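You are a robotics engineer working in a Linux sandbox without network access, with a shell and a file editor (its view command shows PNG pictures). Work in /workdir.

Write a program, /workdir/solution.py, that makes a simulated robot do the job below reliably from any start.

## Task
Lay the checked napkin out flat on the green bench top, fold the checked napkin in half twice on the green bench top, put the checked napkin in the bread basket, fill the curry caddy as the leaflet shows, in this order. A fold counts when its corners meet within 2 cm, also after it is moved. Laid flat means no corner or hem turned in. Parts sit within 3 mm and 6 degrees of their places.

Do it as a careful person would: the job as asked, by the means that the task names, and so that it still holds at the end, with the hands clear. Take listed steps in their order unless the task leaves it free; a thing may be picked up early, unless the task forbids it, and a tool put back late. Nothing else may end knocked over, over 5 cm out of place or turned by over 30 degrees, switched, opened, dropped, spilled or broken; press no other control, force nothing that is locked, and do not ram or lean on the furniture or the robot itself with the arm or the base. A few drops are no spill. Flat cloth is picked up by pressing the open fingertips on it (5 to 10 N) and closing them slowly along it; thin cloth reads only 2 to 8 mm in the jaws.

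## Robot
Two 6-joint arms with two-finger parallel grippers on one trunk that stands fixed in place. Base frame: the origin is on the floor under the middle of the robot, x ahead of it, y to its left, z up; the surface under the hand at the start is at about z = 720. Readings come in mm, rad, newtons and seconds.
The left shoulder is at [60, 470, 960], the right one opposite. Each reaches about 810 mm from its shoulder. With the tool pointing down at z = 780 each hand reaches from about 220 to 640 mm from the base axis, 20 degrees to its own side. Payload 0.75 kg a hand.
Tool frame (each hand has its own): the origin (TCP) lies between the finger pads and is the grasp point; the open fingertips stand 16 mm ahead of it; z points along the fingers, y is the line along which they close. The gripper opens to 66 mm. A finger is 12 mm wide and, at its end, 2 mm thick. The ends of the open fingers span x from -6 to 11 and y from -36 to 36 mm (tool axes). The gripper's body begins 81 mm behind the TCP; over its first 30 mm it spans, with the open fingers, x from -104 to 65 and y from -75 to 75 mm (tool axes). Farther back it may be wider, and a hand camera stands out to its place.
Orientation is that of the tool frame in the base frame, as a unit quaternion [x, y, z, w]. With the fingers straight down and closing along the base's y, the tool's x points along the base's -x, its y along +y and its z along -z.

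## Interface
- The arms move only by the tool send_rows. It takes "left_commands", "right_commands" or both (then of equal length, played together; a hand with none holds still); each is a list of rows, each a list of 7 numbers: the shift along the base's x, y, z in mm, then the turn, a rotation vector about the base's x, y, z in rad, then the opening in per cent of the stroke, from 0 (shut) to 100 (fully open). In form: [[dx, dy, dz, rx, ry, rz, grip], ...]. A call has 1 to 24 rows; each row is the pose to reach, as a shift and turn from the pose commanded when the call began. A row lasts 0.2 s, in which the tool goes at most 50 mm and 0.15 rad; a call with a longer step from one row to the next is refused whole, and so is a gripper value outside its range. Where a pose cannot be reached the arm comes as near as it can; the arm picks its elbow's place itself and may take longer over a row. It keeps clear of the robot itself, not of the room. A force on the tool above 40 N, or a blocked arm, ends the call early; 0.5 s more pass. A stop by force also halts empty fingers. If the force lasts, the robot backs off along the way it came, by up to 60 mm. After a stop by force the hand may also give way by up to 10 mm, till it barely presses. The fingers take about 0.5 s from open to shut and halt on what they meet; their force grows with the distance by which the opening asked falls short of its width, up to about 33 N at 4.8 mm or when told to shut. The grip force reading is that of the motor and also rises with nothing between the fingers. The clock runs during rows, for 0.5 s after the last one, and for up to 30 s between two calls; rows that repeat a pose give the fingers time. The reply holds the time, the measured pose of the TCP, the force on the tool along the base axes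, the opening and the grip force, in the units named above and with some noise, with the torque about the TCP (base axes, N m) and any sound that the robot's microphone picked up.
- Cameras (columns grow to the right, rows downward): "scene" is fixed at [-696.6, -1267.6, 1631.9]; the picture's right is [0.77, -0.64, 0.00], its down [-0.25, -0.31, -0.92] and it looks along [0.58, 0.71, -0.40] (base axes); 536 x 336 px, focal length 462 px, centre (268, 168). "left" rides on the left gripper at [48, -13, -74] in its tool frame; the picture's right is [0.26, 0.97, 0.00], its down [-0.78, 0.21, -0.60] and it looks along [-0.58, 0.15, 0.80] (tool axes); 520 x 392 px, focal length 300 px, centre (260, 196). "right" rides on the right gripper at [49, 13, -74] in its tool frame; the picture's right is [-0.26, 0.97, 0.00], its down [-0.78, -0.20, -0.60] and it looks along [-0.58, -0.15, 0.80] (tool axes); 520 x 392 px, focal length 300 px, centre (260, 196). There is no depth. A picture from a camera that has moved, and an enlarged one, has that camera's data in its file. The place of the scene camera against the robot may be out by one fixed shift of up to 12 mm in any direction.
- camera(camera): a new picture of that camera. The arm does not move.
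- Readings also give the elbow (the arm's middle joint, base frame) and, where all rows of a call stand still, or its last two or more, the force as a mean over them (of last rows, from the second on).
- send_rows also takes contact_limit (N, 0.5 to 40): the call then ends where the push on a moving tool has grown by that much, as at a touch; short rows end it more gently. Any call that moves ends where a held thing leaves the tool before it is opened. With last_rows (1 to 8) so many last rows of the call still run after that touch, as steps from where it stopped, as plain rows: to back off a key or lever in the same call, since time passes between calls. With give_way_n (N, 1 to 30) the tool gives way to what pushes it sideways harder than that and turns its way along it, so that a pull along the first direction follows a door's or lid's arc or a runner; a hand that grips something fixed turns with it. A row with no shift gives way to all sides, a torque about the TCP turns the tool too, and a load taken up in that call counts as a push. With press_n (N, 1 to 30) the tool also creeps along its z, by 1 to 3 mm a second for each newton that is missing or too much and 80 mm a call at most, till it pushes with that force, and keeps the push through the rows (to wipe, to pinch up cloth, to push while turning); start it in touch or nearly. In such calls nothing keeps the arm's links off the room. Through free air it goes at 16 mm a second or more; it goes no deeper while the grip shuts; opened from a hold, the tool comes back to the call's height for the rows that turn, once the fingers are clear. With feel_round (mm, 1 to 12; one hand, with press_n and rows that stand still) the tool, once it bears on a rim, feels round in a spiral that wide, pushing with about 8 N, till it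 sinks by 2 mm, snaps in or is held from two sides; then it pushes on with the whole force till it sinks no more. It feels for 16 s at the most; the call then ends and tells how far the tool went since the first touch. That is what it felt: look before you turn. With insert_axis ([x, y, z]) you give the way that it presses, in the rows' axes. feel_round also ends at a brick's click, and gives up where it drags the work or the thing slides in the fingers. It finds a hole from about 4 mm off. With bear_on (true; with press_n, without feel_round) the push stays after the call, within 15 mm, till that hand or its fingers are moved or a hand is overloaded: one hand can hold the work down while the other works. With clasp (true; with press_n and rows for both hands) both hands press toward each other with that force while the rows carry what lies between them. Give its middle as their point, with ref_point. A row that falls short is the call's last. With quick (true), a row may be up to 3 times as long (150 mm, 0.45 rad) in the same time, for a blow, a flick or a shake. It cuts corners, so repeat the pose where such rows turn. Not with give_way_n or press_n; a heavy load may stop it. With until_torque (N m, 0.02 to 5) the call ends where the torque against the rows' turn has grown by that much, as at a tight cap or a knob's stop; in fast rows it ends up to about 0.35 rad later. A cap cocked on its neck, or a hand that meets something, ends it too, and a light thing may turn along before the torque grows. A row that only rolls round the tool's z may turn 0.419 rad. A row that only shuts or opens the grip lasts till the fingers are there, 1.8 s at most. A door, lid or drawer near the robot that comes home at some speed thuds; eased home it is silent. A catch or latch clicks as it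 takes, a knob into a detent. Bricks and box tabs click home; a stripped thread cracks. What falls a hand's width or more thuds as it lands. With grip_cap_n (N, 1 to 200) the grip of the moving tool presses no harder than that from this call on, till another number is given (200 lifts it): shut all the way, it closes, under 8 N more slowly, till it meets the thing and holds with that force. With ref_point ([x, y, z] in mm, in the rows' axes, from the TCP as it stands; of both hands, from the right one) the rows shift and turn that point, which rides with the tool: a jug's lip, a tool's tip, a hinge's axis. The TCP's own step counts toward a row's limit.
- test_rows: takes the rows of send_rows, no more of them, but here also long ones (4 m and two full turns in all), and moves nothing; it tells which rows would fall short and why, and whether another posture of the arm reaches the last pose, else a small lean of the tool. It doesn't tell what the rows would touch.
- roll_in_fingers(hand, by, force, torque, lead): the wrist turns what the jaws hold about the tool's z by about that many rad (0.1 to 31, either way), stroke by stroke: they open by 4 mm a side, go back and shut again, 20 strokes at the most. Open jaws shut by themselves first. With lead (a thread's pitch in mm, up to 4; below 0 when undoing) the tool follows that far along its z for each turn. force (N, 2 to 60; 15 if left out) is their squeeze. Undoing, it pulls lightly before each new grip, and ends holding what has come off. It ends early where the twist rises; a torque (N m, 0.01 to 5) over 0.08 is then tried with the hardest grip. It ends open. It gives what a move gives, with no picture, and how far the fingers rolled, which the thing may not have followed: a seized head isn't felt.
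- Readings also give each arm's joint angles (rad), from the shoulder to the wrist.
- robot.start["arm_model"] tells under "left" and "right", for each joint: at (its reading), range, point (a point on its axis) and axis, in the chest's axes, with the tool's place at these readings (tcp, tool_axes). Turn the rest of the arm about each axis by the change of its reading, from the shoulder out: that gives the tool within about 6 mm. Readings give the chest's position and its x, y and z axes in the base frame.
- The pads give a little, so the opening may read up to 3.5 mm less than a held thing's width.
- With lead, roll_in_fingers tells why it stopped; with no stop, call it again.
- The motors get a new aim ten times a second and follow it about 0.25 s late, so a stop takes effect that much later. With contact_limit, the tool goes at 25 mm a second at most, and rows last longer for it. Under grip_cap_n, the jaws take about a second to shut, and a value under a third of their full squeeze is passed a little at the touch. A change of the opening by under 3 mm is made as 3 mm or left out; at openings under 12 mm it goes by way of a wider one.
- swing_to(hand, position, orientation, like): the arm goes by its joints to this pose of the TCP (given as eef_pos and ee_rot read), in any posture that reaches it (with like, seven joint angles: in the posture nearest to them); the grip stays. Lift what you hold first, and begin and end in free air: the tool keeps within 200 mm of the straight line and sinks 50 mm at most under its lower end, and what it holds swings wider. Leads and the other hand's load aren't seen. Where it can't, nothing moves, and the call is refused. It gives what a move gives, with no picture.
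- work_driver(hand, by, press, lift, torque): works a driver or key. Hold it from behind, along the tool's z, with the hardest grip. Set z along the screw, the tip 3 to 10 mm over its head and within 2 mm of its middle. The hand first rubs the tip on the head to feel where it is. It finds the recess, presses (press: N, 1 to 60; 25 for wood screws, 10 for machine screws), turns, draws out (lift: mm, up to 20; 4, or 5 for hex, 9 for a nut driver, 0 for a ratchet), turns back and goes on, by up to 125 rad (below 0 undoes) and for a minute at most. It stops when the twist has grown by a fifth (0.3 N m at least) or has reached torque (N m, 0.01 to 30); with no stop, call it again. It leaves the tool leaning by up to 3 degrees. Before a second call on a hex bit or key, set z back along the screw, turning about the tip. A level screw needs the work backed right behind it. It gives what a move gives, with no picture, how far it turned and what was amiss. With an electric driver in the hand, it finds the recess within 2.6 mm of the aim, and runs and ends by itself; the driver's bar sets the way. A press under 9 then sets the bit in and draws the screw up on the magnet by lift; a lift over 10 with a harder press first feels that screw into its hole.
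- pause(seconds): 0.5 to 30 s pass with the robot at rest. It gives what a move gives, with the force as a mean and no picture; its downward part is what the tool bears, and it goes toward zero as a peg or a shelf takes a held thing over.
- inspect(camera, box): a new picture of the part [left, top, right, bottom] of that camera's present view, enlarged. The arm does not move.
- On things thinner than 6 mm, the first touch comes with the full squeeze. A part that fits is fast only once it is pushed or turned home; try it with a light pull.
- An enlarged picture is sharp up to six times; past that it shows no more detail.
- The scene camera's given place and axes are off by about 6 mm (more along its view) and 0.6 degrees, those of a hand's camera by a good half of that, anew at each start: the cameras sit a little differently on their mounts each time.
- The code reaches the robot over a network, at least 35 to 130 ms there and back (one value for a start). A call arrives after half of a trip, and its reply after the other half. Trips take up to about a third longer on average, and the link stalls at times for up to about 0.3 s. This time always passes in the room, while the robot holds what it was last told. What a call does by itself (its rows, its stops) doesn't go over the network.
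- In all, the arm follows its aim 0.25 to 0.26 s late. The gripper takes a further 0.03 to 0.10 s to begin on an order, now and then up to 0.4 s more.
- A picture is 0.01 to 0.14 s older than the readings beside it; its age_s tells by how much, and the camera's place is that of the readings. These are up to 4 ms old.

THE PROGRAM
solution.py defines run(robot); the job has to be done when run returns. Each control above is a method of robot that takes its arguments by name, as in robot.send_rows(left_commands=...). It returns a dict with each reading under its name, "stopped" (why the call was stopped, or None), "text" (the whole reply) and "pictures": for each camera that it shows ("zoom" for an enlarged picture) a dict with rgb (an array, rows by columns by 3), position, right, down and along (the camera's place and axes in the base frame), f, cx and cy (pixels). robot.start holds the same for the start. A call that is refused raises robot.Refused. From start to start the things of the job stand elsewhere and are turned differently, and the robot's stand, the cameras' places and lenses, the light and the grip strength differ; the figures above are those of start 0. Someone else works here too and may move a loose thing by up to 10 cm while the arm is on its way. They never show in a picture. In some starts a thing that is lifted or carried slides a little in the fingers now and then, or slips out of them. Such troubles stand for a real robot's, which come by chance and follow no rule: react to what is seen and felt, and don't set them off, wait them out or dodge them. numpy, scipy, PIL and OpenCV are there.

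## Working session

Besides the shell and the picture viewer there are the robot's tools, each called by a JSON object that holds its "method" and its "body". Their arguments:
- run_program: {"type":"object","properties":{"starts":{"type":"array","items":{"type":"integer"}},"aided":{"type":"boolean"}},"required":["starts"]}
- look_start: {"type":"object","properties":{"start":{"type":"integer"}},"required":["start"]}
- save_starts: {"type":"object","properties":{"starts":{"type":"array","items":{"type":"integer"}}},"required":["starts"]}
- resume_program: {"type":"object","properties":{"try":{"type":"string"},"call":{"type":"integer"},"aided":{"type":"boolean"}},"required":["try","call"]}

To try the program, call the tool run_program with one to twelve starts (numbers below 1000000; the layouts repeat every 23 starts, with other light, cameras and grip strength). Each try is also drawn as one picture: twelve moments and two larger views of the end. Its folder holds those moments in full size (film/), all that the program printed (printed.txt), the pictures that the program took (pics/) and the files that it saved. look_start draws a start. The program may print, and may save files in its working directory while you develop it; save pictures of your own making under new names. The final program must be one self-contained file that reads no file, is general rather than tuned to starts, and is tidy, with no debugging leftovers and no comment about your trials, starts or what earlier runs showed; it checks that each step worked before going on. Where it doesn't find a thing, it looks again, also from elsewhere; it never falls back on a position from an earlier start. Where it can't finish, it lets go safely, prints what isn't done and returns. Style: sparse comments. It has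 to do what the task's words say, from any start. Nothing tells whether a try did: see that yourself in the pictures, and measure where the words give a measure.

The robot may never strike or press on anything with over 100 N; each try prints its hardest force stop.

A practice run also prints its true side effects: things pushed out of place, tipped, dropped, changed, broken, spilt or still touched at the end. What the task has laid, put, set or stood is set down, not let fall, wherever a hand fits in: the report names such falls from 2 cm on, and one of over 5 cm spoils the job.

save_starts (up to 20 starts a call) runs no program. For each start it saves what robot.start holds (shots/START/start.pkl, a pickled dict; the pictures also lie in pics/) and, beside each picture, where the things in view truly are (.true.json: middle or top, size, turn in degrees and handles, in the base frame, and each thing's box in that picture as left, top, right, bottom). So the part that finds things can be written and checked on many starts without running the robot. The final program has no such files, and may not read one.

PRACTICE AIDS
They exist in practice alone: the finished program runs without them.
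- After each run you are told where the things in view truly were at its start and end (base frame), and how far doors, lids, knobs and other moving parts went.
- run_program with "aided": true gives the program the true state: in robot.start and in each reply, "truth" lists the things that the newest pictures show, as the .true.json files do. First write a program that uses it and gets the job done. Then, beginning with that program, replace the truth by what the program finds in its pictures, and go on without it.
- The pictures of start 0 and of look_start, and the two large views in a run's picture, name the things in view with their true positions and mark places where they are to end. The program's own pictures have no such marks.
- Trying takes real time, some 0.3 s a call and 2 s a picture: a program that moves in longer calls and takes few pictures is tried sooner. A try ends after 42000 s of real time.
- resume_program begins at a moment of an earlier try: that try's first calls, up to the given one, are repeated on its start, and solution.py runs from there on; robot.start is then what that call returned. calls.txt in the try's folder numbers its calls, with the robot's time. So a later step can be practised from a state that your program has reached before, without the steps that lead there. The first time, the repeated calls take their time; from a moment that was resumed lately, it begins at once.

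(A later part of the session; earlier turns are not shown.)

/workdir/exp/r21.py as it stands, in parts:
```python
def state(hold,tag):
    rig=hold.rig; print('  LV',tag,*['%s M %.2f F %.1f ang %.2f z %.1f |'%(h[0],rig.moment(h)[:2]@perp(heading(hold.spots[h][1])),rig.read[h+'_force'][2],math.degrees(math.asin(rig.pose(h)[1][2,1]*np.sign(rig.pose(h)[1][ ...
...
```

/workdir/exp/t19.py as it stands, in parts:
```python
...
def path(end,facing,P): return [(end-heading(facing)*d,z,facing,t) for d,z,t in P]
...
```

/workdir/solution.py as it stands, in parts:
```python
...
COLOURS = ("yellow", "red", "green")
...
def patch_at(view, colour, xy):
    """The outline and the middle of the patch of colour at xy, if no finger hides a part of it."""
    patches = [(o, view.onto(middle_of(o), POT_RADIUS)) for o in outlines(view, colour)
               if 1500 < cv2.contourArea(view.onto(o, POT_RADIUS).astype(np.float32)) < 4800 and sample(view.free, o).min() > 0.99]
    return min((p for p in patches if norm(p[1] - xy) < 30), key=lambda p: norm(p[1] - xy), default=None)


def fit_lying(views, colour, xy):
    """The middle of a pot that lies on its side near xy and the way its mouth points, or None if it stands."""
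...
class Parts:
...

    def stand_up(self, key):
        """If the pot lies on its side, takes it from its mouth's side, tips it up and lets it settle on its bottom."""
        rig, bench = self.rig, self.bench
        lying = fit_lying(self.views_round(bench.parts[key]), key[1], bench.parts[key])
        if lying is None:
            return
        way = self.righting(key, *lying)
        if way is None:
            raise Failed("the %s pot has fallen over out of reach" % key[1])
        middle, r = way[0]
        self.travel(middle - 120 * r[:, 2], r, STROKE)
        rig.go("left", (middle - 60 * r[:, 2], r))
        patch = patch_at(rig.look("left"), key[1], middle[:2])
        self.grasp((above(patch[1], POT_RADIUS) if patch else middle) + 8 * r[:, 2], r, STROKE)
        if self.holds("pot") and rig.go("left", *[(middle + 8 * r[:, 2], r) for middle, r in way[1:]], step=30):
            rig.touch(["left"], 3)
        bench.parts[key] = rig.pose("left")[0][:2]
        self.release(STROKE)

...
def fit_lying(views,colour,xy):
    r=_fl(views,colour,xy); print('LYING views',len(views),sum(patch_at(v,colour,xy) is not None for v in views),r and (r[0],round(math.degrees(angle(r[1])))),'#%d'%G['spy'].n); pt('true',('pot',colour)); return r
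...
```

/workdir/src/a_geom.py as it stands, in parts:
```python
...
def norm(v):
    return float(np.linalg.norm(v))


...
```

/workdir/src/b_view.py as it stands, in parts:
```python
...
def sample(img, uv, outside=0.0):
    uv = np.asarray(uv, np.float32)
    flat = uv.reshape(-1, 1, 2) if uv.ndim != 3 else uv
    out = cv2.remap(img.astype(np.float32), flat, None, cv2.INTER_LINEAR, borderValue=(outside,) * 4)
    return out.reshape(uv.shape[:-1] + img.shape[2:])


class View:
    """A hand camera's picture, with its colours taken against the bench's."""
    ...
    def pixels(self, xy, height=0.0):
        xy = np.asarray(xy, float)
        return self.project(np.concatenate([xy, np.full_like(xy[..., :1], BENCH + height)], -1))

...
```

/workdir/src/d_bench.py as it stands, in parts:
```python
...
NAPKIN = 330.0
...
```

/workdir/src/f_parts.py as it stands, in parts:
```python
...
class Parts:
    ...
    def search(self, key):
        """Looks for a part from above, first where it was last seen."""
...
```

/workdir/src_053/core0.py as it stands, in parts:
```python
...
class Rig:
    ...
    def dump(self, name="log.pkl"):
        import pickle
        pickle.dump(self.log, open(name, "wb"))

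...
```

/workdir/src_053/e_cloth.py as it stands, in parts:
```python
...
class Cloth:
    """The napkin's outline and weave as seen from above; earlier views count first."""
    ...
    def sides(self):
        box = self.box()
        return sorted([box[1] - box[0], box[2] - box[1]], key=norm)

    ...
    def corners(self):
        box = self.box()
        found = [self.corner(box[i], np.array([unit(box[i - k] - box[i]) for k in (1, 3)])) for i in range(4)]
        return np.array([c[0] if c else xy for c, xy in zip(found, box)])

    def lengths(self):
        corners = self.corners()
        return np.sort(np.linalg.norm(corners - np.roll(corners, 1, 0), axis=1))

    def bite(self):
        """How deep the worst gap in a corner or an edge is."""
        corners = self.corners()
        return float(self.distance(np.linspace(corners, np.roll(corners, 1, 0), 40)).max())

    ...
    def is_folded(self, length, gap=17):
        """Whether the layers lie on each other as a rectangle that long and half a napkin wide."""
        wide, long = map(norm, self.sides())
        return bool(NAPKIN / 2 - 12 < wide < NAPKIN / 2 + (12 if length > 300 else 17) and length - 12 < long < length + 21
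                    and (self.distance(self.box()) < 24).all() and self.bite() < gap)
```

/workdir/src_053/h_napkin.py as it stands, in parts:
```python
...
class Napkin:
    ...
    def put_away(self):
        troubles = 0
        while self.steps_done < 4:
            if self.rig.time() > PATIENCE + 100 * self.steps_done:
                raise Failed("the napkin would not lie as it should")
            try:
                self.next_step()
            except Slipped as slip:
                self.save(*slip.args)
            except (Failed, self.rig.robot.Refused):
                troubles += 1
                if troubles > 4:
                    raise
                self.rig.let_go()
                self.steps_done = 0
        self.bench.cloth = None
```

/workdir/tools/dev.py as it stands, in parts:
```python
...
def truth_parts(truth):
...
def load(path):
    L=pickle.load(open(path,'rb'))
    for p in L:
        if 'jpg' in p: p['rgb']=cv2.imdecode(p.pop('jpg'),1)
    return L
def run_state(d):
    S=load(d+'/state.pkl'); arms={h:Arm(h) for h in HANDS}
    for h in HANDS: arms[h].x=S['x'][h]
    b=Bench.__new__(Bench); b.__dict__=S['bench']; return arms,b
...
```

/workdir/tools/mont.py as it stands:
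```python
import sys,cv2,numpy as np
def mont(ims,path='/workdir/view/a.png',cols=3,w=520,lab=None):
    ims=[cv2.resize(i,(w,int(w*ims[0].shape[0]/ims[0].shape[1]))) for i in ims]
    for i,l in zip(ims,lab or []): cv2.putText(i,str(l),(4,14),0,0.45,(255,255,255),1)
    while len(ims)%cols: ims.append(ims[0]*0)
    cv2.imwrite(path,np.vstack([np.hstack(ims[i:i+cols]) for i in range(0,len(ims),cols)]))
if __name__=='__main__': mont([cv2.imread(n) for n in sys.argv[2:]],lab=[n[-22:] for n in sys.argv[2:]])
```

```bash
cd /workdir; cp -r src src_054; sed -n '/^class Cloth/,$p' src/e_cloth.py | head -150; grep -n "CORNER_GAP" src/e_cloth.py | head -3
```

```text
class Cloth:
    """The napkin's outline and weave as seen from above; earlier views count first."""

    def __init__(self, views, bench, height=2.0):
        cover, self.dye = np.zeros((2, *GRID.shape[:2]), np.float32)
        self.unseen = np.ones(GRID.shape[:2], bool)
        for v in views:
            uv = v.pixels(GRID, height)
            new = self.unseen & (sample(v.free, uv) > 0.99)
            cover[new] = sample(v.mask("napkin"), uv)[new]
            self.dye[new] = 1 - np.exp(-sample(v.a, uv)[new])
            self.unseen &= ~new
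        mask = (cover > 0.5) & (on_map(bench.to_leaflet, GRID) > 6) & (bench.to_caddy(GRID) > 4)
        mask &= GRID[..., 0] > bench.front - 8
        for key in set(LOOSE) & set(bench.parts):
            for xy in (bench.parts[key], views[0].onto(views[0].pixels(bench.parts[key], ROUND[key[0]][1]), height)):
                mask &= np.linalg.norm(GRID - xy, axis=2) > 27
        mask = cv2.morphologyEx(mask.astype(np.uint8), cv2.MORPH_CLOSE, disc(3))
        self.mask = ndimage.binary_fill_holes(largest(opened(mask, 3), self.dye > 0.55))
        self.points = GRID[self.mask]
        self.area = len(self.points) * FINE ** 2 / NAPKIN ** 2
        self.found = self.area > 0.06
        if not self.found:
            return
        self.middle = self.points.mean(0)
        self.depth = FINE * (ndimage.distance_transform_edt(self.mask) - ndimage.distance_transform_edt(~self.mask))
        line = max(cv2.findContours(self.mask.astype(np.uint8), cv2.RETR_EXTERNAL, cv2.CHAIN_APPROX_NONE)[0], key=len)
        self.outline = GRID[line[:, 0, 1], line[:, 0, 0]]
        hidden = on_grid(cv2.dilate((self.unseen & (GRID[..., 0] > bench.front + 8)).astype(np.uint8), disc(5)), self.outline) > 0
        self.hidden = self.outline[hidden].mean(0) if hidden.sum() > 3 else None

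    def distance(self, xy):
        return -on_grid(self.depth, xy, -999.0)

    def hem_likeness(self, edge, inward):
        """How much the weave inside each edge point looks like flat cloth that ends in a hem there."""
        deep, along = [g.ravel() for g in np.meshgrid(np.arange(3, 72, 3.0), np.arange(-18, 19, 3.0))]
        across = inward[:, ::-1] * vec(-1, 1)
        xy = edge[:, None] + deep[:, None] * inward[:, None] + along[:, None] * across[:, None]
        dye = on_grid(self.dye, xy)
        dye -= dye.mean(1, keepdims=True)
        rows, columns = [dye @ np.exp(2j * math.pi * u / CHECK) / len(u) for u in (deep, along)]
        flat = np.clip(4 * abs(rows) * abs(columns) / (dye.var(1) + 1e-6) / 0.8, 0, 1)
        # a hem runs along the middle of a stripe
        return flat, flat * np.cos(np.angle(rows)) ** 4

    def holds(self):
        """Places to pinch just inside the outline: edge point, inward direction, flatness and hem likeness."""
        line = ndimage.gaussian_filter1d(self.outline, 1.0, axis=0, mode="wrap")
        along = np.roll(line, -7, 0) - np.roll(line, 7, 0)
        inward = along[:, ::-1] * vec(-1, 1) / (np.linalg.norm(along, axis=1, keepdims=True) + 1e-9)
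        inward *= np.sign((self.distance(line - 5 * inward) - self.distance(line + 5 * inward)).sum())
        edge, inward = (line - inward * FINE / 2)[::2], inward[::2]
        tips = [edge + inward * (HEM_INSET + k * PINCH / 2) for k in (-1, 0, 1)]
        fits = (self.distance(tips[0]) < -7) & (self.distance(tips[1]) < -14) & (self.distance(tips[2]) < -12)
        edge, inward = edge[fits], inward[fits]
        return (edge, inward, *self.hem_likeness(edge, inward))

    def patch(self, xy, facing):
        """Points of the cloth round xy, along and across `facing` and on the bench."""
        local = np.dstack(np.meshgrid(*[np.arange(-44, 45, 2.0)] * 2)).reshape(-1, 2)
        points = xy + local @ rz(facing)[:2, :2].T
        keep = self.distance(points) < -8
        return local[keep], points[keep]

    def weave_shift(self, view, xy, facing):
        """How far the checks round xy lie, in a close picture, from where they were seen from above."""
        local, points = self.patch(xy, facing)
        uv = view.pixels(points, 2)
        keep = sample(view.free, uv) > 0.99
        if keep.sum() < 250:
            return np.zeros(2)
        near, far = [stripes(local[keep], dye[keep]) for dye in (1 - np.exp(-sample(view.a, uv)), on_grid(self.dye, points))]
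        return rz(facing)[:2, :2] @ np.angle(near / far) * CHECK / (2 * math.pi)

    def midline(self, facing, gap):
        """Spots that far apart on the line that halves the napkin across `facing`; it runs along a stripe's edge."""
        corners = self.corners()
        corners = corners[np.argsort(corners @ perp(heading(facing)))]
        middle, facing, _ = between(corners[2:].mean(0), corners[:2].mean(0))
        spots = side_by_side(middle, facing, gap)
        waves = {h: stripes(local, on_grid(self.dye, points))[0] for h in HANDS for local, points in [self.patch(*spots[h])]}
        edge = 1j * math.copysign(1, sum(waves.values()).imag)
        return {h: (xy + heading(facing) * np.angle(waves[h] / edge) * CHECK / (2 * math.pi), facing) for h, (xy, _) in spots.items()}

    def box(self):
        """Corners of the smallest rectangle round the napkin."""
        (x, y), (a, b), turn = cv2.minAreaRect(self.outline.astype(np.float32))
        return cv2.boxPoints(((x, y), (a + FINE, b + FINE), turn)).astype(float)

    def sides(self):
        box = self.box()
        return sorted([box[1] - box[0], box[2] - box[1]], key=norm)

    def turn(self):
        return angle(self.sides()[1])

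    def reach(self, start, ahead):
        """How far the cloth goes on from a point on it."""
        steps = np.arange(0, 250.0)
        return float(np.argmax(self.distance(start + np.outer(steps, ahead)) > 0))

    def corner(self, near, inward):
        """Where the edges meet that run from near there along the rows of `inward`, and how far off the cloth stays."""
        local = (self.outline - near) @ inward.T
        local = local[(local < 80).all(1)]
        if not len(local):
            return None
        xy = near + (local.min(0) - FINE / 2) @ inward
        return xy, float(self.distance(xy))

    def corners(self):
        box = self.box()
        found = [self.corner(box[i], np.array([unit(box[i - k] - box[i]) for k in (1, 3)])) for i in range(4)]
        return np.array([c[0] if c else xy for c, xy in zip(found, box)])

    def lengths(self):
        corners = self.corners()
        return np.sort(np.linalg.norm(corners - np.roll(corners, 1, 0), axis=1))

    def bite(self):
        """How deep the worst gap in a corner or an edge is."""
        corners = self.corners()
        return float(self.distance(np.linspace(corners, np.roll(corners, 1, 0), 40)).max())

    def is_flat(self):
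        return self.area > 0.97 and self.lengths()[0] > NAPKIN - 6 and self.bite() < CORNER_GAP

    def is_folded(self, length, gap=17):
        """Whether the layers lie on each other as a rectangle that long and half a napkin wide."""
        wide, long = map(norm, self.sides())
        return bool(NAPKIN / 2 - 12 < wide < NAPKIN / 2 + (12 if length > 300 else 17) and length - 12 < long < length + 21
                    and (self.distance(self.box()) < 24).all() and self.bite() < gap)
10:CORNER_GAP = 15.0
159:        return self.area > 0.97 and self.lengths()[0] > NAPKIN - 6 and self.bite() < CORNER_GAP
```

```bash
cd /workdir; cat > /tmp/d8.py <<'E'
exec(open('/workdir/tools/dev.py').read())
OUT=[]
for d in sorted(glob.glob('/workdir/runs/04[4-9]_start*')+glob.glob('/workdir/runs/05[0-3]_start*')):
    if not os.path.exists(d+'/log.pkl') or not os.path.exists(d+'/state.pkl'): continue
    try: arms,b=run_state(d)
    except Exception: continue
    L=pickle.load(open(d+'/log.pkl','rb'))
    for p,q in zip(L,L[1:]):
        if p['cam']=='left' and p['tag'].endswith('look') and p['f']<310 and q['f']>310 and q['cam']=='left':
            T=[t for t in q['truth'] or [] if 'own_corners' in t]
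            if not T: continue
            C=np.array(T[0]['own_corners'],float); D=max(norm(C[i]-C[j]) for i in range(4) for j in range(i))
            if D>45: continue
            for x in (p,q): x['rgb']=cv2.imdecode(x['jpg'],1)
            w=View(arms['left'],p); z=View(arms['left'],q,w.tint); c=Cloth([z,w],b)
            if not c.found: continue
            print(d[-11:],q['n'],'D %.0f'%D,'adj %.0f'%max(norm(C[i]-C[i-1]) for i in range(4)),'len',np.round(c.lengths()),'box',np.linalg.norm(c.sides(),axis=1).round(),'bite %.1f'%c.bite(),'area %.3f'%c.area,c.is_folded(NAPKIN/2))
            m=c.corners().mean(0); g=np.dstack(np.meshgrid(m[0]+np.arange(120,-120,-.6),m[1]+np.arange(120,-120,-.6),indexing='ij'))
            OUT.append((d[-11:],q['n'],D,C,m,sample(q['rgb'],z.pixels(g,4)).astype(np.uint8),c.is_folded(NAPKIN/2)))
pickle.dump(OUT,open('/tmp/quart.pkl','wb'))
E
time python3 /tmp/d8.py
```

```text
/044_start1 347 D 22 adj 22 len [173. 175. 176. 177.] box [175. 177.] bite 9.5 area 0.269 True
/044_start1 360 D 21 adj 21 len [172. 174. 174. 178.] box [174. 178.] bite 10.3 area 0.270 True
044_start21 241 D 23 adj 23 len [175. 179. 180. 185.] box [179. 185.] bite 14.8 area 0.278 True
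044_start21 263 D 23 adj 23 len [174. 178. 180. 184.] box [180. 184.] bite 14.8 area 0.278 True
/044_start9 384 D 34 adj 34 len [173. 177. 179. 180.] box [177. 180.] bite 22.5 area 0.270 False
/044_start9 397 D 35 adj 35 len [174. 181. 181. 183.] box [181. 183.] bite 18.2 area 0.276 False
/044_start9 410 D 34 adj 34 len [174. 180. 180. 182.] box [180. 184.] bite 17.7 area 0.277 False
045_start21 253 D 34 adj 34 len [182. 184. 186. 192.] box [186. 192.] bite 27.1 area 0.291 False
052_start10 260 D 25 adj 25 len [173. 174. 178. 188.] box [174. 188.] bite 20.3 area 0.274 False
052_start11 584 D 40 adj 40 len [171. 173. 176. 181.] box [173. 181.] bite 13.9 area 0.267 True
052_start11 620 D 44 adj 44 len [136. 136. 172. 188.] box [136. 188.] bite 15.8 area 0.203 False
052_start14 575 D 39 adj 39 len [173. 180. 182. 192.] box [181. 192.] bite 26.2 area 0.277 False
052_start15 371 D 31 adj 31 len [172. 175. 182. 189.] box [175. 189.] bite 17.7 area 0.275 False
052_start19 547 D 28 adj 28 len [174. 178. 181. 182.] box [181. 182.] bite 17.5 area 0.272 False
/052_start2 359 D 18 adj 18 len [174. 176. 176. 185.] box [176. 185.] bite 16.1 area 0.273 True
/052_start2 381 D 17 adj 17 len [172. 174. 176. 182.] box [174. 184.] bite 14.0 area 0.273 True
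/052_start2 398 D 12 adj 12 len [ 73.  92. 197. 197.] box [ 92. 197.] bite 20.7 area 0.128 False
/052_start2 401 D 12 adj 12 len [146. 150. 174. 188.] box [150. 188.] bite 14.2 area 0.228 False
/052_start3 483 D 6 adj 6 len [172. 174. 174. 175.] box [175. 175.] bite 9.8 area 0.266 True
/052_start3 496 D 6 adj 6 len [173. 173. 174. 175.] box [174. 175.] bite 10.2 area 0.264 True
/052_start3 514 D 19 adj 19 len [ 46.  64. 189. 190.] box [ 64. 189.] bite 22.7 area 0.076 False
/052_start3 517 D 19 adj 19 len [148. 152. 172. 184.] box [152. 184.] bite 14.2 area 0.229 False
053_start23 316 D 16 adj 16 len [173. 173. 173. 174.] box [173. 174.] bite 7.9 area 0.265 True
053_start23 338 D 16 adj 16 len [172. 173. 174. 175.] box [173. 175.] bite 7.8 area 0.264 True
053_start23 351 D 16 adj 16 len [170. 172. 172. 174.] box [172. 174.] bite 5.7 area 0.264 True
053_start25 264 D 27 adj 26 len [174. 174. 174. 175.] box [174. 175.] bite 9.5 area 0.267 True
053_start25 286 D 28 adj 26 len [172. 172. 174. 174.] box [174. 174.] bite 8.5 area 0.265 True
053_start27 253 D 21 adj 21 len [171. 172. 175. 180.] box [172. 180.] bite 10.4 area 0.267 True
053_start27 266 D 21 adj 21 len [171. 174. 177. 181.] box [174. 181.] bite 11.8 area 0.269 True
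053_start27 279 D 22 adj 22 len [170. 172. 176. 180.] box [172. 180.] bite 8.7 area 0.269 True
053_start28 353 D 24 adj 24 len [173. 175. 175. 176.] box [175. 176.] bite 9.0 area 0.268 True
053_start28 366 D 24 adj 24 len [173. 173. 177. 177.] box [173. 177.] bite 10.2 area 0.268 True
053_start29 405 D 21 adj 21 len [173. 173. 176. 177.] box [173. 177.] bite 10.4 area 0.267 True
053_start29 427 D 19 adj 19 len [172. 172. 176. 176.] box [172. 176.] bite 9.5 area 0.268 True
053_start31 342 D 11 adj 11 len [165. 173. 174. 175.] box [173. 175.] bite 9.0 area 0.257 True
053_start31 355 D 14 adj 14 len [168. 172. 174. 174.] box [174. 174.] bite 9.9 area 0.260 True
053_start35 597 D 23 adj 23 len [175. 176. 176. 186.] box [176. 186.] bite 14.8 area 0.273 True
053_start35 619 D 23 adj 23 len [176. 176. 177. 185.] box [177. 185.] bite 15.2 area 0.273 True
053_start35 632 D 23 adj 23 len [174. 176. 176. 184.] box [176. 184.] bite 14.8 area 0.274 True
053_start35 659 D 26 adj 26 len [136. 159. 186. 191.] box [159. 191.] bite 17.7 area 0.229 False
053_start35 662 D 26 adj 26 len [176. 176. 180. 190.] box [180. 190.] bite 14.8 area 0.282 False
053_start41 466 D 19 adj 19 len [174. 174. 178. 184.] box [174. 184.] bite 14.5 area 0.273 True
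053_start41 488 D 19 adj 19 len [174. 174. 175. 184.] box [175. 184.] bite 15.0 area 0.272 True
real	0m13.925s
user	0m11.585s
sys	0m1.977s
```

```bash
cd /workdir; cat > /tmp/d9.py <<'E'
exec(open('/workdir/tools/dev.py').read())
seen=set();ims=[];lab=[]
for d,n,D,C,m,im,ok in pickle.load(open('/tmp/quart.pkl','rb')):
    if not ok or d in seen: continue
    seen.add(d); im=np.ascontiguousarray(im[...,::-1]); im=np.clip(im*(200/np.percentile(im,95)),0,255).astype(np.uint8)
    for k,c in enumerate(C):
        p=((m+120-c[:2])/.6)[::-1].astype(int); cv2.circle(im,tuple(map(int,p)),3,[(255,0,0),(0,160,0),(0,0,0),(255,255,0)][np.argsort(np.argsort(C[:,2]))[k]],-1)
    ims.append(im); lab.append('%s D%.0f z%s'%(d,D,np.sort(C[:,2]-720).astype(int)))
mont(ims,cols=4,w=400,lab=lab)
E
python3 /tmp/d9.py; grep -h -E "QUAD (hang|fling)|^MID half" runs/053_start{23,25,27,28,29,31,35,41}/log.txt | cut -c1-150 | grep -B1 -A1 "QUAD hang"
```

```text
MID half jaws 2.7 2.3 mv [-16.  23.  22. -14.] #299
QUAD hang       len [-12   1  20  -9] lat [-2  0 -5  7] z [46 46 46 50] D 32 #303
QUAD fling      len [ 1  1  6 -8] lat [-3  0 -2  5] z [1 2 4 1] D 16 #309
MID half jaws 2.9 2.2 mv [-11.  26.  27. -11.] #247
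QUAD hang       len [ -8   7  33 -33] lat [ -1  -3 -10  14] z [49 41 50 51] D 70 #251
QUAD fling      len [  4   9   4 -17] lat [ 9  1 -3 -7] z [1 1 9 1] D 27 #257
MID half jaws 4.5 2.2 mv [-13. -11.  25.  26.] #236
QUAD hang       len [-22   1   7  15] lat [ 0 -4 -5  9] z [47 43 41 50] D 38 #240
QUAD fling      len [-2  1  4 -3] lat [-9 -4  3 10] z [ 1  3  3 12] D 22 #246
--
MID half jaws 2.3 2.2 mv [ -9.  20.  23. -12.] #336
QUAD hang       len [  1  -8  20 -13] lat [-10  13  -3  -1] z [56 49 50 50] D 32 #340
QUAD fling      len [-7  7  5 -5] lat [-7 13 -7  1] z [1 1 1 1] D 24 #346
--
MID half jaws 2.5 2.8 mv [ 21. -14. -11.  22.] #388
QUAD hang       len [ 26 -20 -13   7] lat [-4 12 -5 -3] z [46 51 39 39] D 48 #392
QUAD fling      len [-2 -6  5  3] lat [-8 12 -2 -3] z [2 1 1 1] D 20 #398
MID half jaws 2.6 2.2 mv [-17. -17.  23.  20.] #325
QUAD hang       len [  9 -29  10  10] lat [-4  2 -1  2] z [50 54 46 46] D 40 #329
QUAD fling      len [-3 -5  5  3] lat [-3 -1  1  3] z [1 1 3 2] D 10 #335
--
MID half jaws 2.3 2.3 mv [-13. -12.  21.  21.] #580
QUAD hang       len [-18 -25  25  18] lat [ 4 -1 -8  4] z [44 54 49 44] D 50 #584
QUAD fling      len [ 3 -7  0  5] lat [  6   1 -15   8] z [1 1 2 1] D 22 #590
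--
MID half jaws 2.4 2.6 mv [-13. -12.  15.  15.] #449
QUAD hang       len [-16 -13  17  11] lat [  3  10 -15   1] z [37 48 46 37] D 39 #453
QUAD fling      len [ 1 -4  0  3] lat [  3   8 -10  -1] z [2 1 6 7] D 19 #459
```

View /workdir/view/a.png

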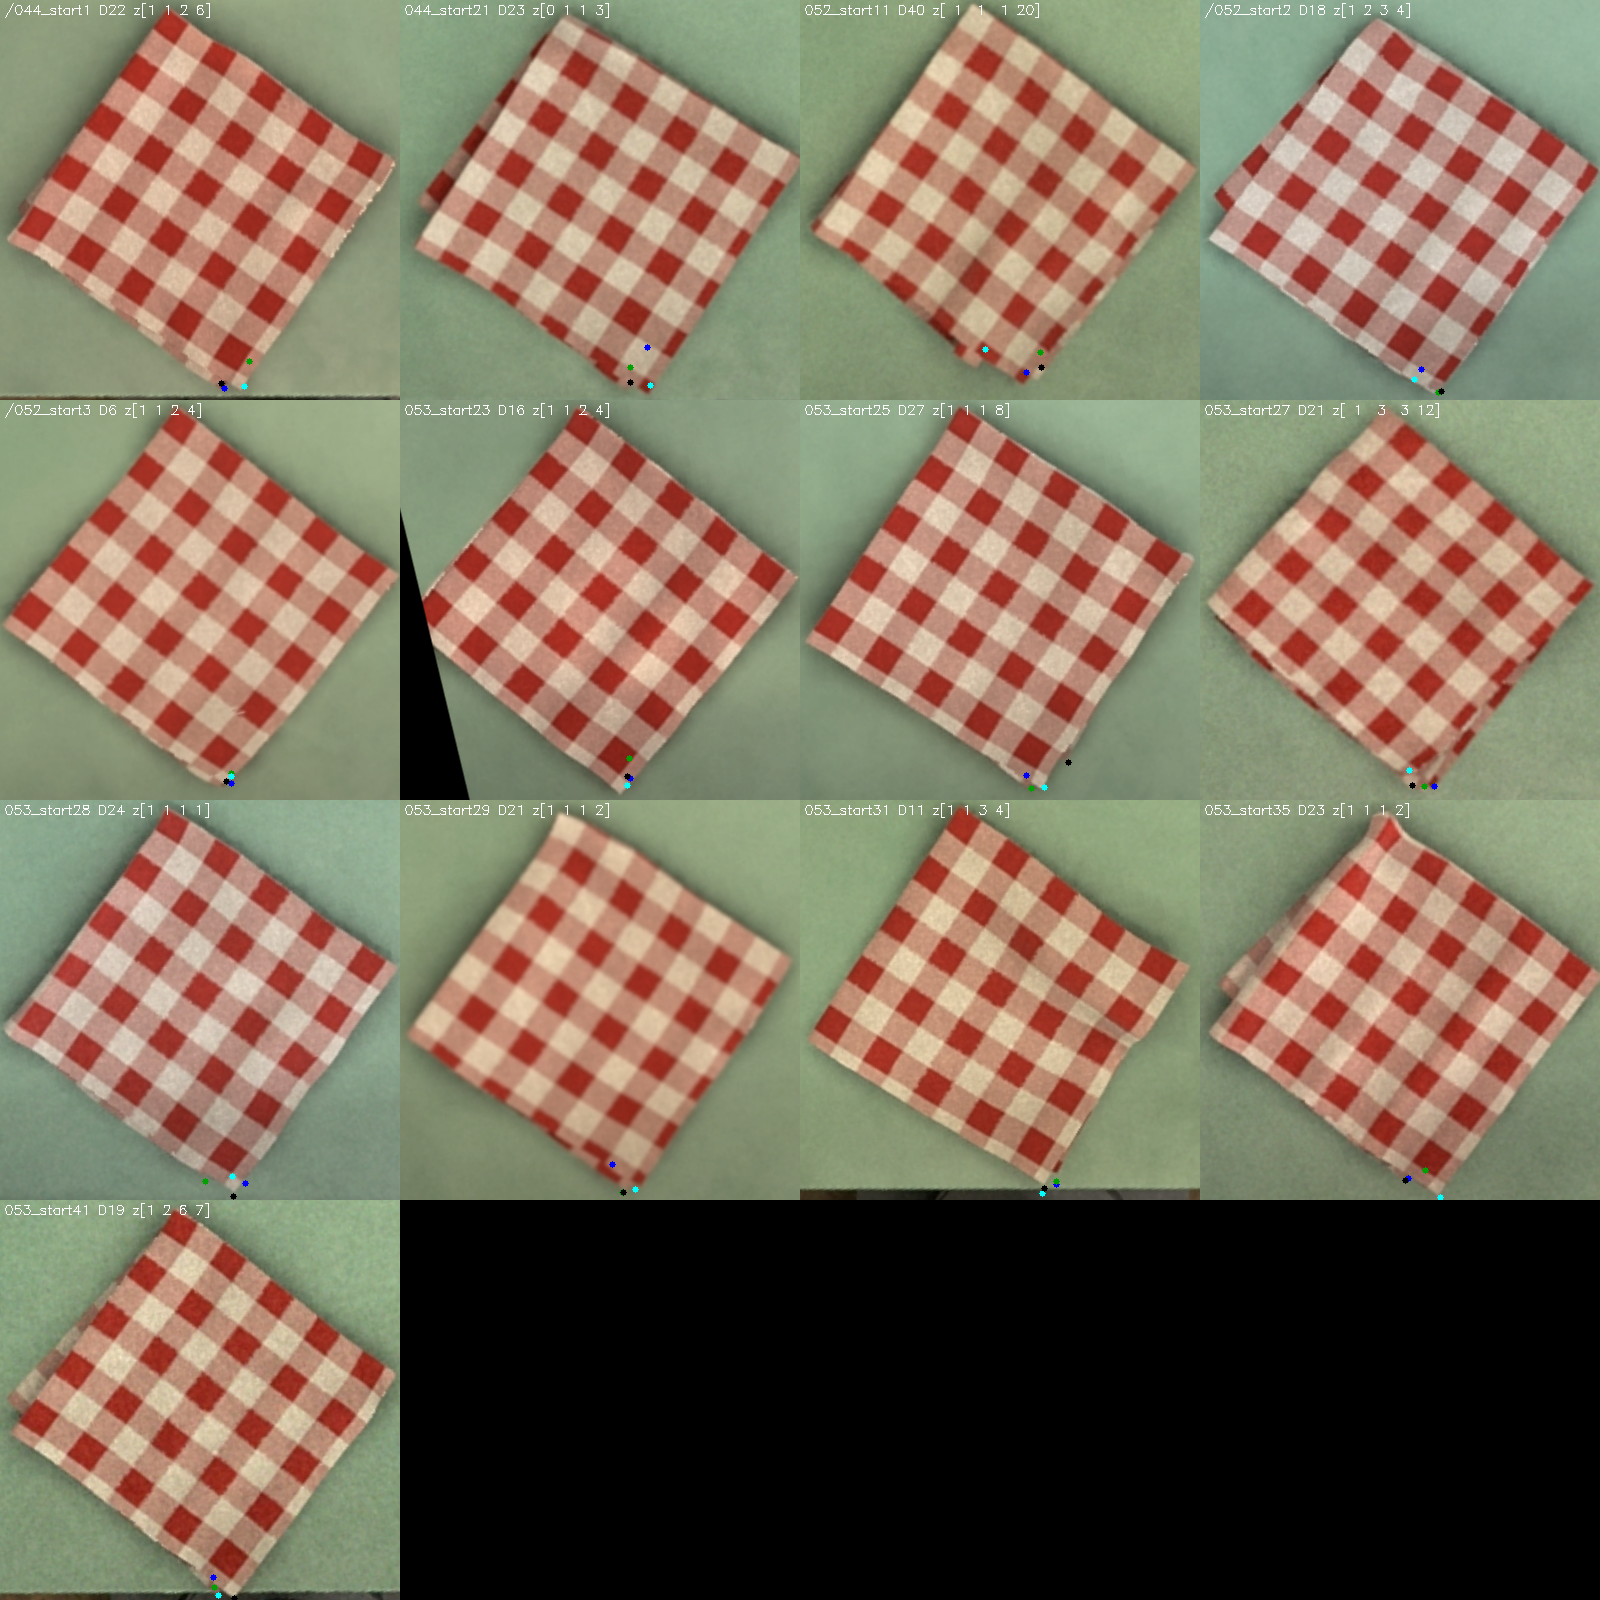

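```bash
cd /workdir; for s in 23 25 27 28 29 31 35 41; do echo "== $s"; python3 - $s <<'E'
import sys,re,ast,numpy as np
L=open(f'/workdir/runs/053_start{sys.argv[1]}/log.txt').read().split('\n')
k=[i for i,l in enumerate(L) if l.startswith('QUAD hang')][-1]
f=[i for i,l in enumerate(L[:k]) if l.startswith('MID flat')][-1]
j=[i for i,l in enumerate(L[:f]) if l.startswith('NAP look')][-1]
for i in range(j,k):
    l=L[i]
    if l.startswith('NAP look'):
        C=np.array(ast.literal_eval(re.search(r'\[\[.*\]\]',l)[0]),float); seen=re.search(r'box.*D',L[i+1])
        if i==j: print(' flat',l[l.index('top'):],seen and seen[0])
        else:
            p=min(((0,1),(2,3)),((0,3),(1,2)),key=lambda q:sum(np.linalg.norm(C[a]-C[b]) for a,b in q))
            u=C[p[1][0]]+C[p[1][1]]-C[p[0][0]]-C[p[0][1]]; n=np.linalg.norm(u)/2; u/=2*n; w=np.cross(u,[0,0,1])
            print(' half',[(int((C[b]-C[a])@u),int((C[b]-C[a])@w),int(C[a][2]),int(C[b][2])) for a,b in p],'span %.0f'%n,seen and seen[0])
    elif l.startswith('MID'): print('  ',l[:70])
print('  ',L[k+1] if L[k+1].startswith('QUAD') else [l for l in L[k:k+6] if l.startswith('QUAD fl')][0])
E
done
```

```text
== 23
 flat top 11.0 sides [331, 326, 327, 328] diag 471 457 box [337.  338.6] lengths [333.4 334.7 335.  335.3] bite 9.3 D
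   MID flat jaws 1.9 1.9 mv [-18. -20.  14.  17.] #247
 half [(10, 0, 1, 1), (3, -5, 1, 3)] span 329 box [174. 344.] lengths [168. 172. 340. 344.] bite 7.1 D
 half [(10, 0, 1, 2), (2, -4, 1, 3)] span 330 box [175.1 343.9] lengths [168.2 175.1 340.9 343.9] bite 7.6 D
   MID half jaws 2.7 2.3 mv [-16.  23.  22. -14.] #299
   QUAD fling      len [ 1  1  6 -8] lat [-3  0 -2  5] z [1 2 4 1] D 16 #309
== 25
 flat top 10.0 sides [321, 331, 326, 325] diag 455 466 box [335.3 338. ] lengths [328.5 332.1 335.3 336.7] bite 10.5 D
   MID flat jaws 1.9 1.9 mv [-19. -18.  16.  11.] #198
 half [(-12, -5, 1, 1), (-2, -3, 1, 5)] span 328 box [172.3 341.2] lengths [170.2 172.2 338.5 340.4] bite 5.9 D
 half [(-10, -5, 1, 1), (-3, -3, 1, 5)] span 329 box [171.8 342.5] lengths [169.1 171.8 340.9 342.2] bite 5.2 D
   MID half jaws 2.9 2.2 mv [-11.  26.  27. -11.] #247
   QUAD fling      len [  4   9   4 -17] lat [ 9  1 -3 -7] z [1 1 9 1] D 27 #257
== 27
 flat top 9.0 sides [331, 333, 324, 331] diag 470 462 box [338.8 339.8] lengths [335.8 336.9 338.6 339.3] bite 10.6 D
   MID flat jaws 2.0 2.0 mv [ 15. -19. -19.  18.] #184
 half [(5, -3, 3, 1), (-7, 6, 1, 10)] span 333 box [173.1 341. ] lengths [169.8 170.5 340.3 340.5] bite 6.4 D
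 half [(5, -2, 3, 1), (-8, 7, 1, 10)] span 333 box [172.4 342.2] lengths [169.3 170.5 341.5 342.2] bite 6.6 D
   MID half jaws 4.5 2.2 mv [-13. -11.  25.  26.] #236
   QUAD fling      len [-2  1  4 -3] lat [-9 -4  3 10] z [ 1  3  3 12] D 22 #246
== 28
 flat top 12.0 sides [319, 326, 334, 334] diag 470 458 box [339.7 340.7] lengths [331.5 334.8 337.7 339.2] bite 10.5 D
   MID flat jaws 1.9 1.8 mv [-19. -18.  15.  15.] #177
 half [(0, -1, 1, 2), (17, -21, 0, 6)] span 325 box [172. 342.] lengths [170. 172. 338. 342.] bite 5.7 D
 half [(0, -1, 1, 2), (16, -21, 0, 5)] span 325 box [172.2 342.1] lengths [171.  172.2 340.7 342.1] bite 6.5 D
   MID half jaws 2.3 2.0 mv [-12.  16.  21. -13.] #226
 half [(-7, 4, 1, 1), (14, -23, 0, 2)] span 321 box [172.8 344.8] lengths [171.7 172.7 341.8 344.8] bite 9.1 D
   MID half jaws 2.3 2.1 mv [-14.  14.  19. -14.] #264
 half [(-10, 5, 1, 1), (10, -24, 0, 1)] span 320 box [173.2 345.7] lengths [172.2 173.1 343.2 345.3] bite 10.6 D
   MID half jaws 2.3 2.0 mv [ -9.  18.  20. -11.] #300
 half [(-11, 4, 1, 1), (10, -27, 0, 1)] span 323 box [173.5 345.8] lengths [172.2 173.2 344.9 345.5] bite 11.0 D
   MID half jaws 2.3 2.2 mv [ -9.  20.  23. -12.] #336
   QUAD fling      len [-7  7  5 -5] lat [-7 13 -7  1] z [1 1 1 1] D 24 #346
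== 29
 flat top 11.0 sides [324, 333, 332, 330] diag 466 466 box [336. 340.] lengths [334. 334. 336. 340.] bite 8.7 D
   MID flat jaws 2.0 2.0 mv [ 15.  27. -27. -16.] #273
 half [(-8, -1, 2, 1), (7, 10, 12, 1)] span 329 box [170.3 342.4] lengths [167.5 169.6 340.7 342.4] bite 8.4 D
 half [(-4, -2, 1, 1), (5, 8, 11, 1)] span 331 box [169.3 342.5] lengths [166.7 169.3 341.5 342.2] bite 9.3 D
   MID half jaws 2.2 3.0 mv [ 24. -16. -13.  26.] #319
 half [(-3, 0, 2, 1), (6, 14, 14, 1)] span 322 box [171.2 339.9] lengths [170.  170.1 337.  339.8] bite 8.7 D
   MID half jaws 2.5 3.5 mv [ 20. -11. -13.  21.] #352
 half [(-2, 0, 2, 1), (4, 11, 14, 1)] span 326 box [171.4 340.1] lengths [169.4 169.5 338.4 339.5] bite 7.2 D
   MID half jaws 2.5 2.8 mv [ 21. -14. -11.  22.] #388
   QUAD fling      len [-2 -6  5  3] lat [-8 12 -2 -3] z [2 1 1 1] D 20 #398
== 31
 flat top 13.0 sides [326, 328, 330, 330] diag 467 463 box [334.6 343. ] lengths [330.4 334.6 339.9 343. ] bite 9.9 D
   MID flat jaws 1.8 1.9 mv [-24.   8.  17. -14.] #276
 half [(3, -1, 1, 15), (0, 1, 1, 1)] span 332 box [173.2 344. ] lengths [170.5 172.2 338.5 344. ] bite 7.5 D
 half [(4, -1, 1, 15), (-1, 2, 1, 1)] span 332 box [172.2 344.4] lengths [169.9 170.9 343.6 343.7] bite 7.1 D
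   MID half jaws 2.6 2.2 mv [-17. -17.  23.  20.] #325
   QUAD fling      len [-3 -5  5  3] lat [-3 -1  1  3] z [1 1 3 2] D 10 #335
== 35
 flat top 15.0 sides [330, 329, 332, 333] diag 473 464 box [336.  342.3] lengths [333.8 334.6 340.5 340.7] bite 7.5 D
   MID flat jaws 2.0 1.8 mv [-20.  14.  18. -19.] #420
 half [(9, -9, 3, 16), (-2, 9, 3, 1)] span 335 box [174.3 342.5] lengths [171.  171.9 337.  342.5] bite 10.5 D
 half [(9, -9, 4, 16), (-3, 9, 3, 1)] span 334 box [171. 346.] lengths [168.1 171.  342.6 346. ] bite 8.3 D
   MID half jaws 2.0 1.7 mv [-14. -14.  23.  19.] #470
 half [(10, -10, 3, 15), (0, 12, 4, 1)] span 328 box [170.7 343.3] lengths [169.6 170.7 341.1 343.4] bite 12.6 D
   MID half jaws 2.0 2.1 mv [-16. -14.  18.  17.] #503
 half [(5, -6, 3, 16), (0, 13, 4, 1)] span 329 box [171.2 342.1] lengths [169.8 170.2 339.2 342.1] bite 7.9 D
   MID half jaws 1.8 1.7 mv [-10. -10.  21.  18.] #542
 half [(9, -8, 3, 16), (2, 16, 3, 1)] span 322 box [173.1 344.6] lengths [171.  173.  335.6 344.6] bite 10.9 D
   MID half jaws 2.3 2.3 mv [-13. -12.  21.  21.] #580
   QUAD fling      len [ 3 -7  0  5] lat [  6   1 -15   8] z [1 1 2 1] D 22 #590
== 41
 flat top 11.0 sides [330, 324, 333, 321] diag 468 457 box [336.3 339.4] lengths [330.9 331.  336.2 336.4] bite 11.2 D
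   MID flat jaws 1.8 1.8 mv [-22.  12.  13. -20.] #366
 half [(12, 0, 6, 2), (-6, 1, 8, 7)] span 327 box [170. 344.] lengths [170. 170. 340. 342.] bite 8.5 D
 half [(12, 0, 5, 2), (-5, 0, 8, 7)] span 326 box [170.  347.1] lengths [169.4 170.  344.4 345.3] bite 7.6 D
   MID half jaws 2.4 2.0 mv [-15. -23.  26.  18.] #415
 half [(19, 3, 7, 2), (1, 4, 5, 4)] span 317 box [173.9 343.2] lengths [171.3 173.9 339.4 343.2] bite 10.8 D
   MID half jaws 2.4 2.6 mv [-13. -12.  15.  15.] #449
   QUAD fling      len [ 1 -4  0  3] lat [  3   8 -10  -1] z [2 1 6 7] D 19 #459
```

```bash
cd /workdir; python3 tools/seq.py 053 | cut -c1-700; grep -A1 "NAP look" runs/053_start24/log.txt | grep -v "^--" | sed 's/seen.*box/box/; s/ D \[.*//' | paste - - | cut -c1-230 | head -24
```

```text
start23 0.27 0.27 0.27 L- SLIP 0.33 L- 0.84 SLIP 0.85 L+ 1.00[b9. c3 -13 z1] <1.9 1.9> FIRS@345 0.52 SECO@361 0.52 <2.7 2.3> D16 SECO@405 0.27 STOW@434 0.26 STOW@453 0.26 STOW@476! IS_S@478! STOWED t=478 END t=776 real 5787
start24 0.34 0.34 L- 0.57 SLIP 0.57 SLIP 0.62 SLIP 0.60 L+ 0.81 L- 0.97[b29 c1 -164 z1] SM 0.96[b40 c1 -191 z1] L- 0.78 L+ 0.97[b13 c0 -54 z10] SM 0.97[b15 c0 -40 z12] L- 0.95[b11 c1 -66 z1] SM 0.96[b14 c1 -45 z1] L+ 0.98[b9. c3 -29 z1] L- Failed napkin the napkin would 1.01[b10 c2 -8 z1] DONE END t=952 real 6965
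start25 0.21 0.21 L- 0.64 L+ 0.75 L- 1.00[b15 c1 -44 z13] SM 0.99[b10 c0 -23 z1] <1.9 1.9> FIRS@280 0.52 SECO@296 0.52 <2.9 2.2> D27 SECO@342 0.27 STOW@372 0.26 STOW@395! IS_S@398! STOWED t=398 END t=424 real 3832
start27 0.22 0.22 L- 0.48 L- 0.53 L+ 1.01[b10 c3 -8 z9] <2.0 2.0> FIRS@277 0.52 SECO@294 0.52 <4.5 2.2> D22 SECO@350 0.27 STOW@368 0.27 STOW@388 0.27 STOW@412! IS_S@415! STOWED t=415 DONE END t=674 real 5122
start28 0.29 0.29 L- 0.50 L+ 0.65 L- 1.02[b10 c1 -22 z12] <1.9 1.8> FIRS@276 0.52 SECO@293 0.52 <2.3 2.0> SECO@346 0.52 <2.3 2.1> SECO@396 0.52 <2.3 2.0> SECO@450 0.52 <2.3 2.2> D24 SECO@503 0.27 STOW@521 0.27 STOW@546! IS_S@548! STOWED t=548 END t=652 real 5904
start29 0.28 0.28 L- 0.35 L+ 0.83 L- 0.86 L- 0.68 L+ 1.02[b15 c1 -45 z20] SM 1.01[b8. c0 -5 z1] <2.0 2.0> FIRS@372 0.51 SECO@388 0.51 <2.2 3.0> SECO@427 0.50 <2.5 3.5> SECO@468 0.51 <2.5 2.8> D20 SECO@510 0.27 STOW@541 0.27 STOW@565! IS_S@567! STOWED t=567 END t=602 real 5456
start31 0.28 0.28 L- 0.68 L+ 0.96[b14 c1 -136 z1] L- 1.01[b27 c1 -106 z1] L- 0.81 L+ 1.02[b16 c1 -39 z22] SM 1.00[b9. c1 -8 z13] <1.8 1.9> FIRS@357 0.52 SECO@373 0.52 <2.6 2.2> D10 SECO@414 0.26 STOW@431 0.26 STOW@455! IS_S@456! STOWED t=456 DONE END t=664 real 5035
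start32 0.30 0.35 0.35 L+ 0.90 L- 0.90 L+ 1.01[b8. c1 -5 z10] <2.0 2.0> FIRS@303 0.52 SECO@320 0.52 <9.8 2.0> SECO@371 0.49 SLIP 0.44 L- 0.49 L+ 0.49 L- 0.51 L+ Failed napkin the napkin would 0.32 DONE END t=804 real 6380
start35 0.24 L- 0.43 L+ 0.70 L- 0.95[b31 c1 -153 z1] SM 0.93 L+ 0.92 L- 0.92 L+ 1.00[b29 c1 -108 z1] SM 0.98[b28 c1 -129 z1] L+ 0.77 L- 0.93 L+ 1.02[b7. c1 -2 z15] <2.0 1.8> FIRS@544 0.51 SECO@560 0.51 <2.0 1.7> SECO@608 0.51 <2.0 2.1> SECO@653 0.51 <1.8 1.7> SECO@699 0.51 <2.3 2.3> D22 SECO@743 0.27 STOW@774 0.27 STOW@793 0.27 STOW@816! IS_S@832 0.28 L- Failed napkin the napkin would 0.22 DONE END t=1078 real 9086
start36 0.21 0.21 L- 0.28 SLIP 0.28 L- 0.43 SLIP 0.41 SLIP 0.41 L+ 0.62 L- 0.95[b34 c1 -165 z1] SM 0.90 L- 0.89 L+ 1.00[b34 c1 -133 z1] SM 1.00[b39 c1 -120 z1] L+ Failed napkin the napkin would 0.82 DONE END t=843 real 7114
start41 0.30 L+ 0.34 SLIP 0.33 L+ 0.45 L- 0.39 L+ 0.48 L- 0.79 L- 0.98[b23 c1 -95 z21] L- 0.81 L+ 1.02[b18 c3 -51 z1] SM 0.99[b11 c1 -15 z1] <1.8 1.8> FIRS@499 0.52 SECO@516 0.52 <2.4 2.0> SECO@578 0.51 <2.4 2.6> D19 SECO@618 0.27 STOW@649 0.27 STOW@672! IS_S@690! STOWED t=690 DONE END t=856 real 7262
start44 0.30 0.30 L- 0.61 SLIP 0.63 L- SLIP 0.27 L- 0.51 L- 0.64 L+ 0.97[b14 c2 -116 z10] L- 0.94 L+ 1.00[b9. c0 -19 z1] <1.8 1.8> FIRS@562 0.52 SECO@578 0.52 <2.2 3.2> SECO@630 0.49 L- Failed napkin the napkin would 0.46 DONE END t=839 real 7215
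NAP look #23 [[390, 54, 1], [454, -44, 1], [602, -44, 1], [570, 167, 1]] 0.35 top 62.0 sides [117, 148, 213, 212] diag 233 240	     box [201.3 275.9] lengths [153.3 181.  256.6 260.9] bite 40.5
NAP look #55 [[390, 54, 1], [454, -44, 1], [602, -44, 1], [570, 167, 1]] 0.35 top 62.0 sides [117, 148, 213, 212] diag 233 240	     box [201.9 276.3] lengths [154.5 179.6 256.2 260.6] bite 38.8
NAP look #93 [[278, -68, 1], [317, -128, 1], [513, 19, 1], [240, 205, 1]] 0.61 top 33.0 sides [71, 245, 330, 275] diag 250 341	     box [296.2 324.9] lengths [287.5 290.8 313.4 325. ] bite 999.0
NAP look #129 [[272, -74, 1], [311, -138, 1], [508, 11, 1], [251, 205, 1]] 0.61 top 37.0 sides [74, 247, 322, 279] diag 250 348	     box [304.6 325.9] lengths [284.8 304.7 318.8 326.5] bite 999.0
NAP look #161 [[254, -60, 5], [312, -138, 1], [512, 14, 1], [261, 216, 1]] 0.66 top 33.0 sides [97, 251, 322, 276] diag 268 357	     box [298.5 332.9] lengths [292.2 293.  318.9 332. ] bite 999.0
NAP look #189 [[225, -47, -156], [313, -139, 1], [508, 33, 1], [257, 223, 1]] 0.64 top 29.0 sides [202, 260, 314, 313] diag 333 366	     box [304.1 324.6] lengths [298.6 303.3 310.3 323.9] bite 999.0
NAP look #233 [[309, -153, 10], [553, -112, 1], [601, 142, 1], [270, 126, 1]] 0.78 top 30.0 sides [247, 258, 331, 281] diag 415 369	     box [306.9 329.5] lengths [294.  297.6 304.5 329.5] bite 18.0
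NAP look #264 [[269, -156, 1], [531, -121, 1], [583, 164, 1], [251, 176, 1]] 0.94 top 17.0 sides [264, 289, 332, 332] diag 448 408	     box [334. 340.] lengths [310.  330.2 334.1 340.2] bite 29.8
NAP look #277 [[264, -156, 1], [529, -92, 1], [574, 181, 1], [251, 176, 1]] 0.92 top 17.0 sides [272, 276, 323, 332] diag 457 386	     box [332.  342.7] lengths [320.4 325.  332.  342.7] bite 40.4
NAP look #315 [[552, -174, 4], [315, -155, 2], [333, 141, 2], [556, 156, 2]] 0.76 top 26.0 sides [237, 296, 223, 330] diag 383 393	     box [270.4 337.6] lengths [252.1 268.9 333.5 335.6] bite 11.0
NAP look #345 [[608, -148, 10], [290, -170, 1], [274, 156, 1], [604, 154, 1]] 0.94 top 15.0 sides [318, 326, 330, 302] diag 451 451	     box [336. 336.] lengths [322.2 324.  334.  334.1] bite 13.1
NAP look #358 [[607, -155, 12], [281, -179, 1], [273, 147, 1], [603, 154, 1]] 0.94 top 13.0 sides [327, 326, 330, 309] diag 450 463	     box [330.5 337.4] lengths [325.8 328.2 330.5 336.6] bite 15.0
NAP look #391 [[539, -178, 10], [249, -125, 1], [275, 200, 1], [593, 149, 1]] 0.93 top 17.0 sides [294, 326, 322, 331] diag 461 439	     box [328.8 339.8] lengths [303.6 327.9 337.  339.8] bite 11.5
NAP look #404 [[545, -177, 11], [241, -138, 1], [265, 183, 1], [592, 148, 1]] 0.94 top 17.0 sides [306, 321, 328, 328] diag 456 452	     box [329.9 339.4] lengths [311.4 329.9 338.2 338.6] bite 14.0
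NAP look #444 [[588, -154, 3], [255, -100, 1], [312, 221, 1], [620, 174, 1]] 0.96 top 16.0 sides [337, 326, 311, 329] diag 465 456	     box [338. 338.] lengths [315.4 335.5 338.1 338.5] bite 9.3
NAP look #475 [[252, -140, 4], [248, 185, 1], [579, 185, 1], [585, -141, 1]] 0.98 top 12.0 sides [325, 331, 326, 333] diag 461 468	     box [337.7 339.2] lengths [330.2 336.3 336.5 338.4] bite 10.1
```

```bash
cd /workdir; sed -i 's/if troubles > 4:/if troubles > 7:/' src/h_napkin.py; cat > /tmp/d10.py <<'E'
exec(open('/workdir/tools/dev.py').read())
n=0
for S,col,xy,ax,V in pickle.load(open('/tmp/ly.pkl','rb')):
    L=pickle.load(open(f'/workdir/runs/054_start{S}/log.pkl','rb')); T={}
    for p in L:
        if p['tag'].endswith('stand_up'): break
        T.update(truth_parts(p['truth'] or []))
    for c in COLOURS:
        if c!=col:
            k=sum(patch_at(v,c,T['pot',c]) is not None for v in V); r=fit_lying(V,c,T['pot',c]); n+=k>1
            if r: print('FALSE',S,c,k,r)
print('tested',n)
E
python3 /tmp/d10.py; ./build.sh; python3 - <<'E'
import ast,re
s=open('/workdir/solution.py').read(); t=ast.parse(s)
names=[n.name for n in ast.walk(t) if isinstance(n,(ast.FunctionDef,ast.ClassDef))]+[x.id for n in t.body if isinstance(n,ast.Assign) for g in n.targets for x in ast.walk(g) if isinstance(x,ast.Name)]
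print('unused',[n for n in names if len(re.findall(r'\b'+n+r'\b',s))<2])
print('long',[i+1 for i,l in enumerate(s.split('\n')) if len(l)>140]); print(re.findall(r'.*(?:open\(|print\(|truth|pickle).*',s))
E
for e in "A=1" "FLAT=1" "HALF=1"; do (env $e timeout 170 python3 tools/mock.py 8 2>&1 | grep -v "near limit" | tail -n 3 | cut -c1-220); done
```

```text
tested 11
2110 solution.py
unused []
long [1492]
['        print("The job is done.")', '        print("Stopped: %s. Not done: %s." % (trouble, ", ".join(STEPS[napkin.steps_done if napkin else 0:])))']
MOCK ignores the red lid does not sit in its place
MOCK ignores the green lid does not sit in its place
The job is done.
MOCK ignores the red lid does not sit in its place
MOCK ignores the green lid does not sit in its place
The job is done.
MOCK ignores the red lid does not sit in its place
MOCK ignores the green lid does not sit in its place
The job is done.
```

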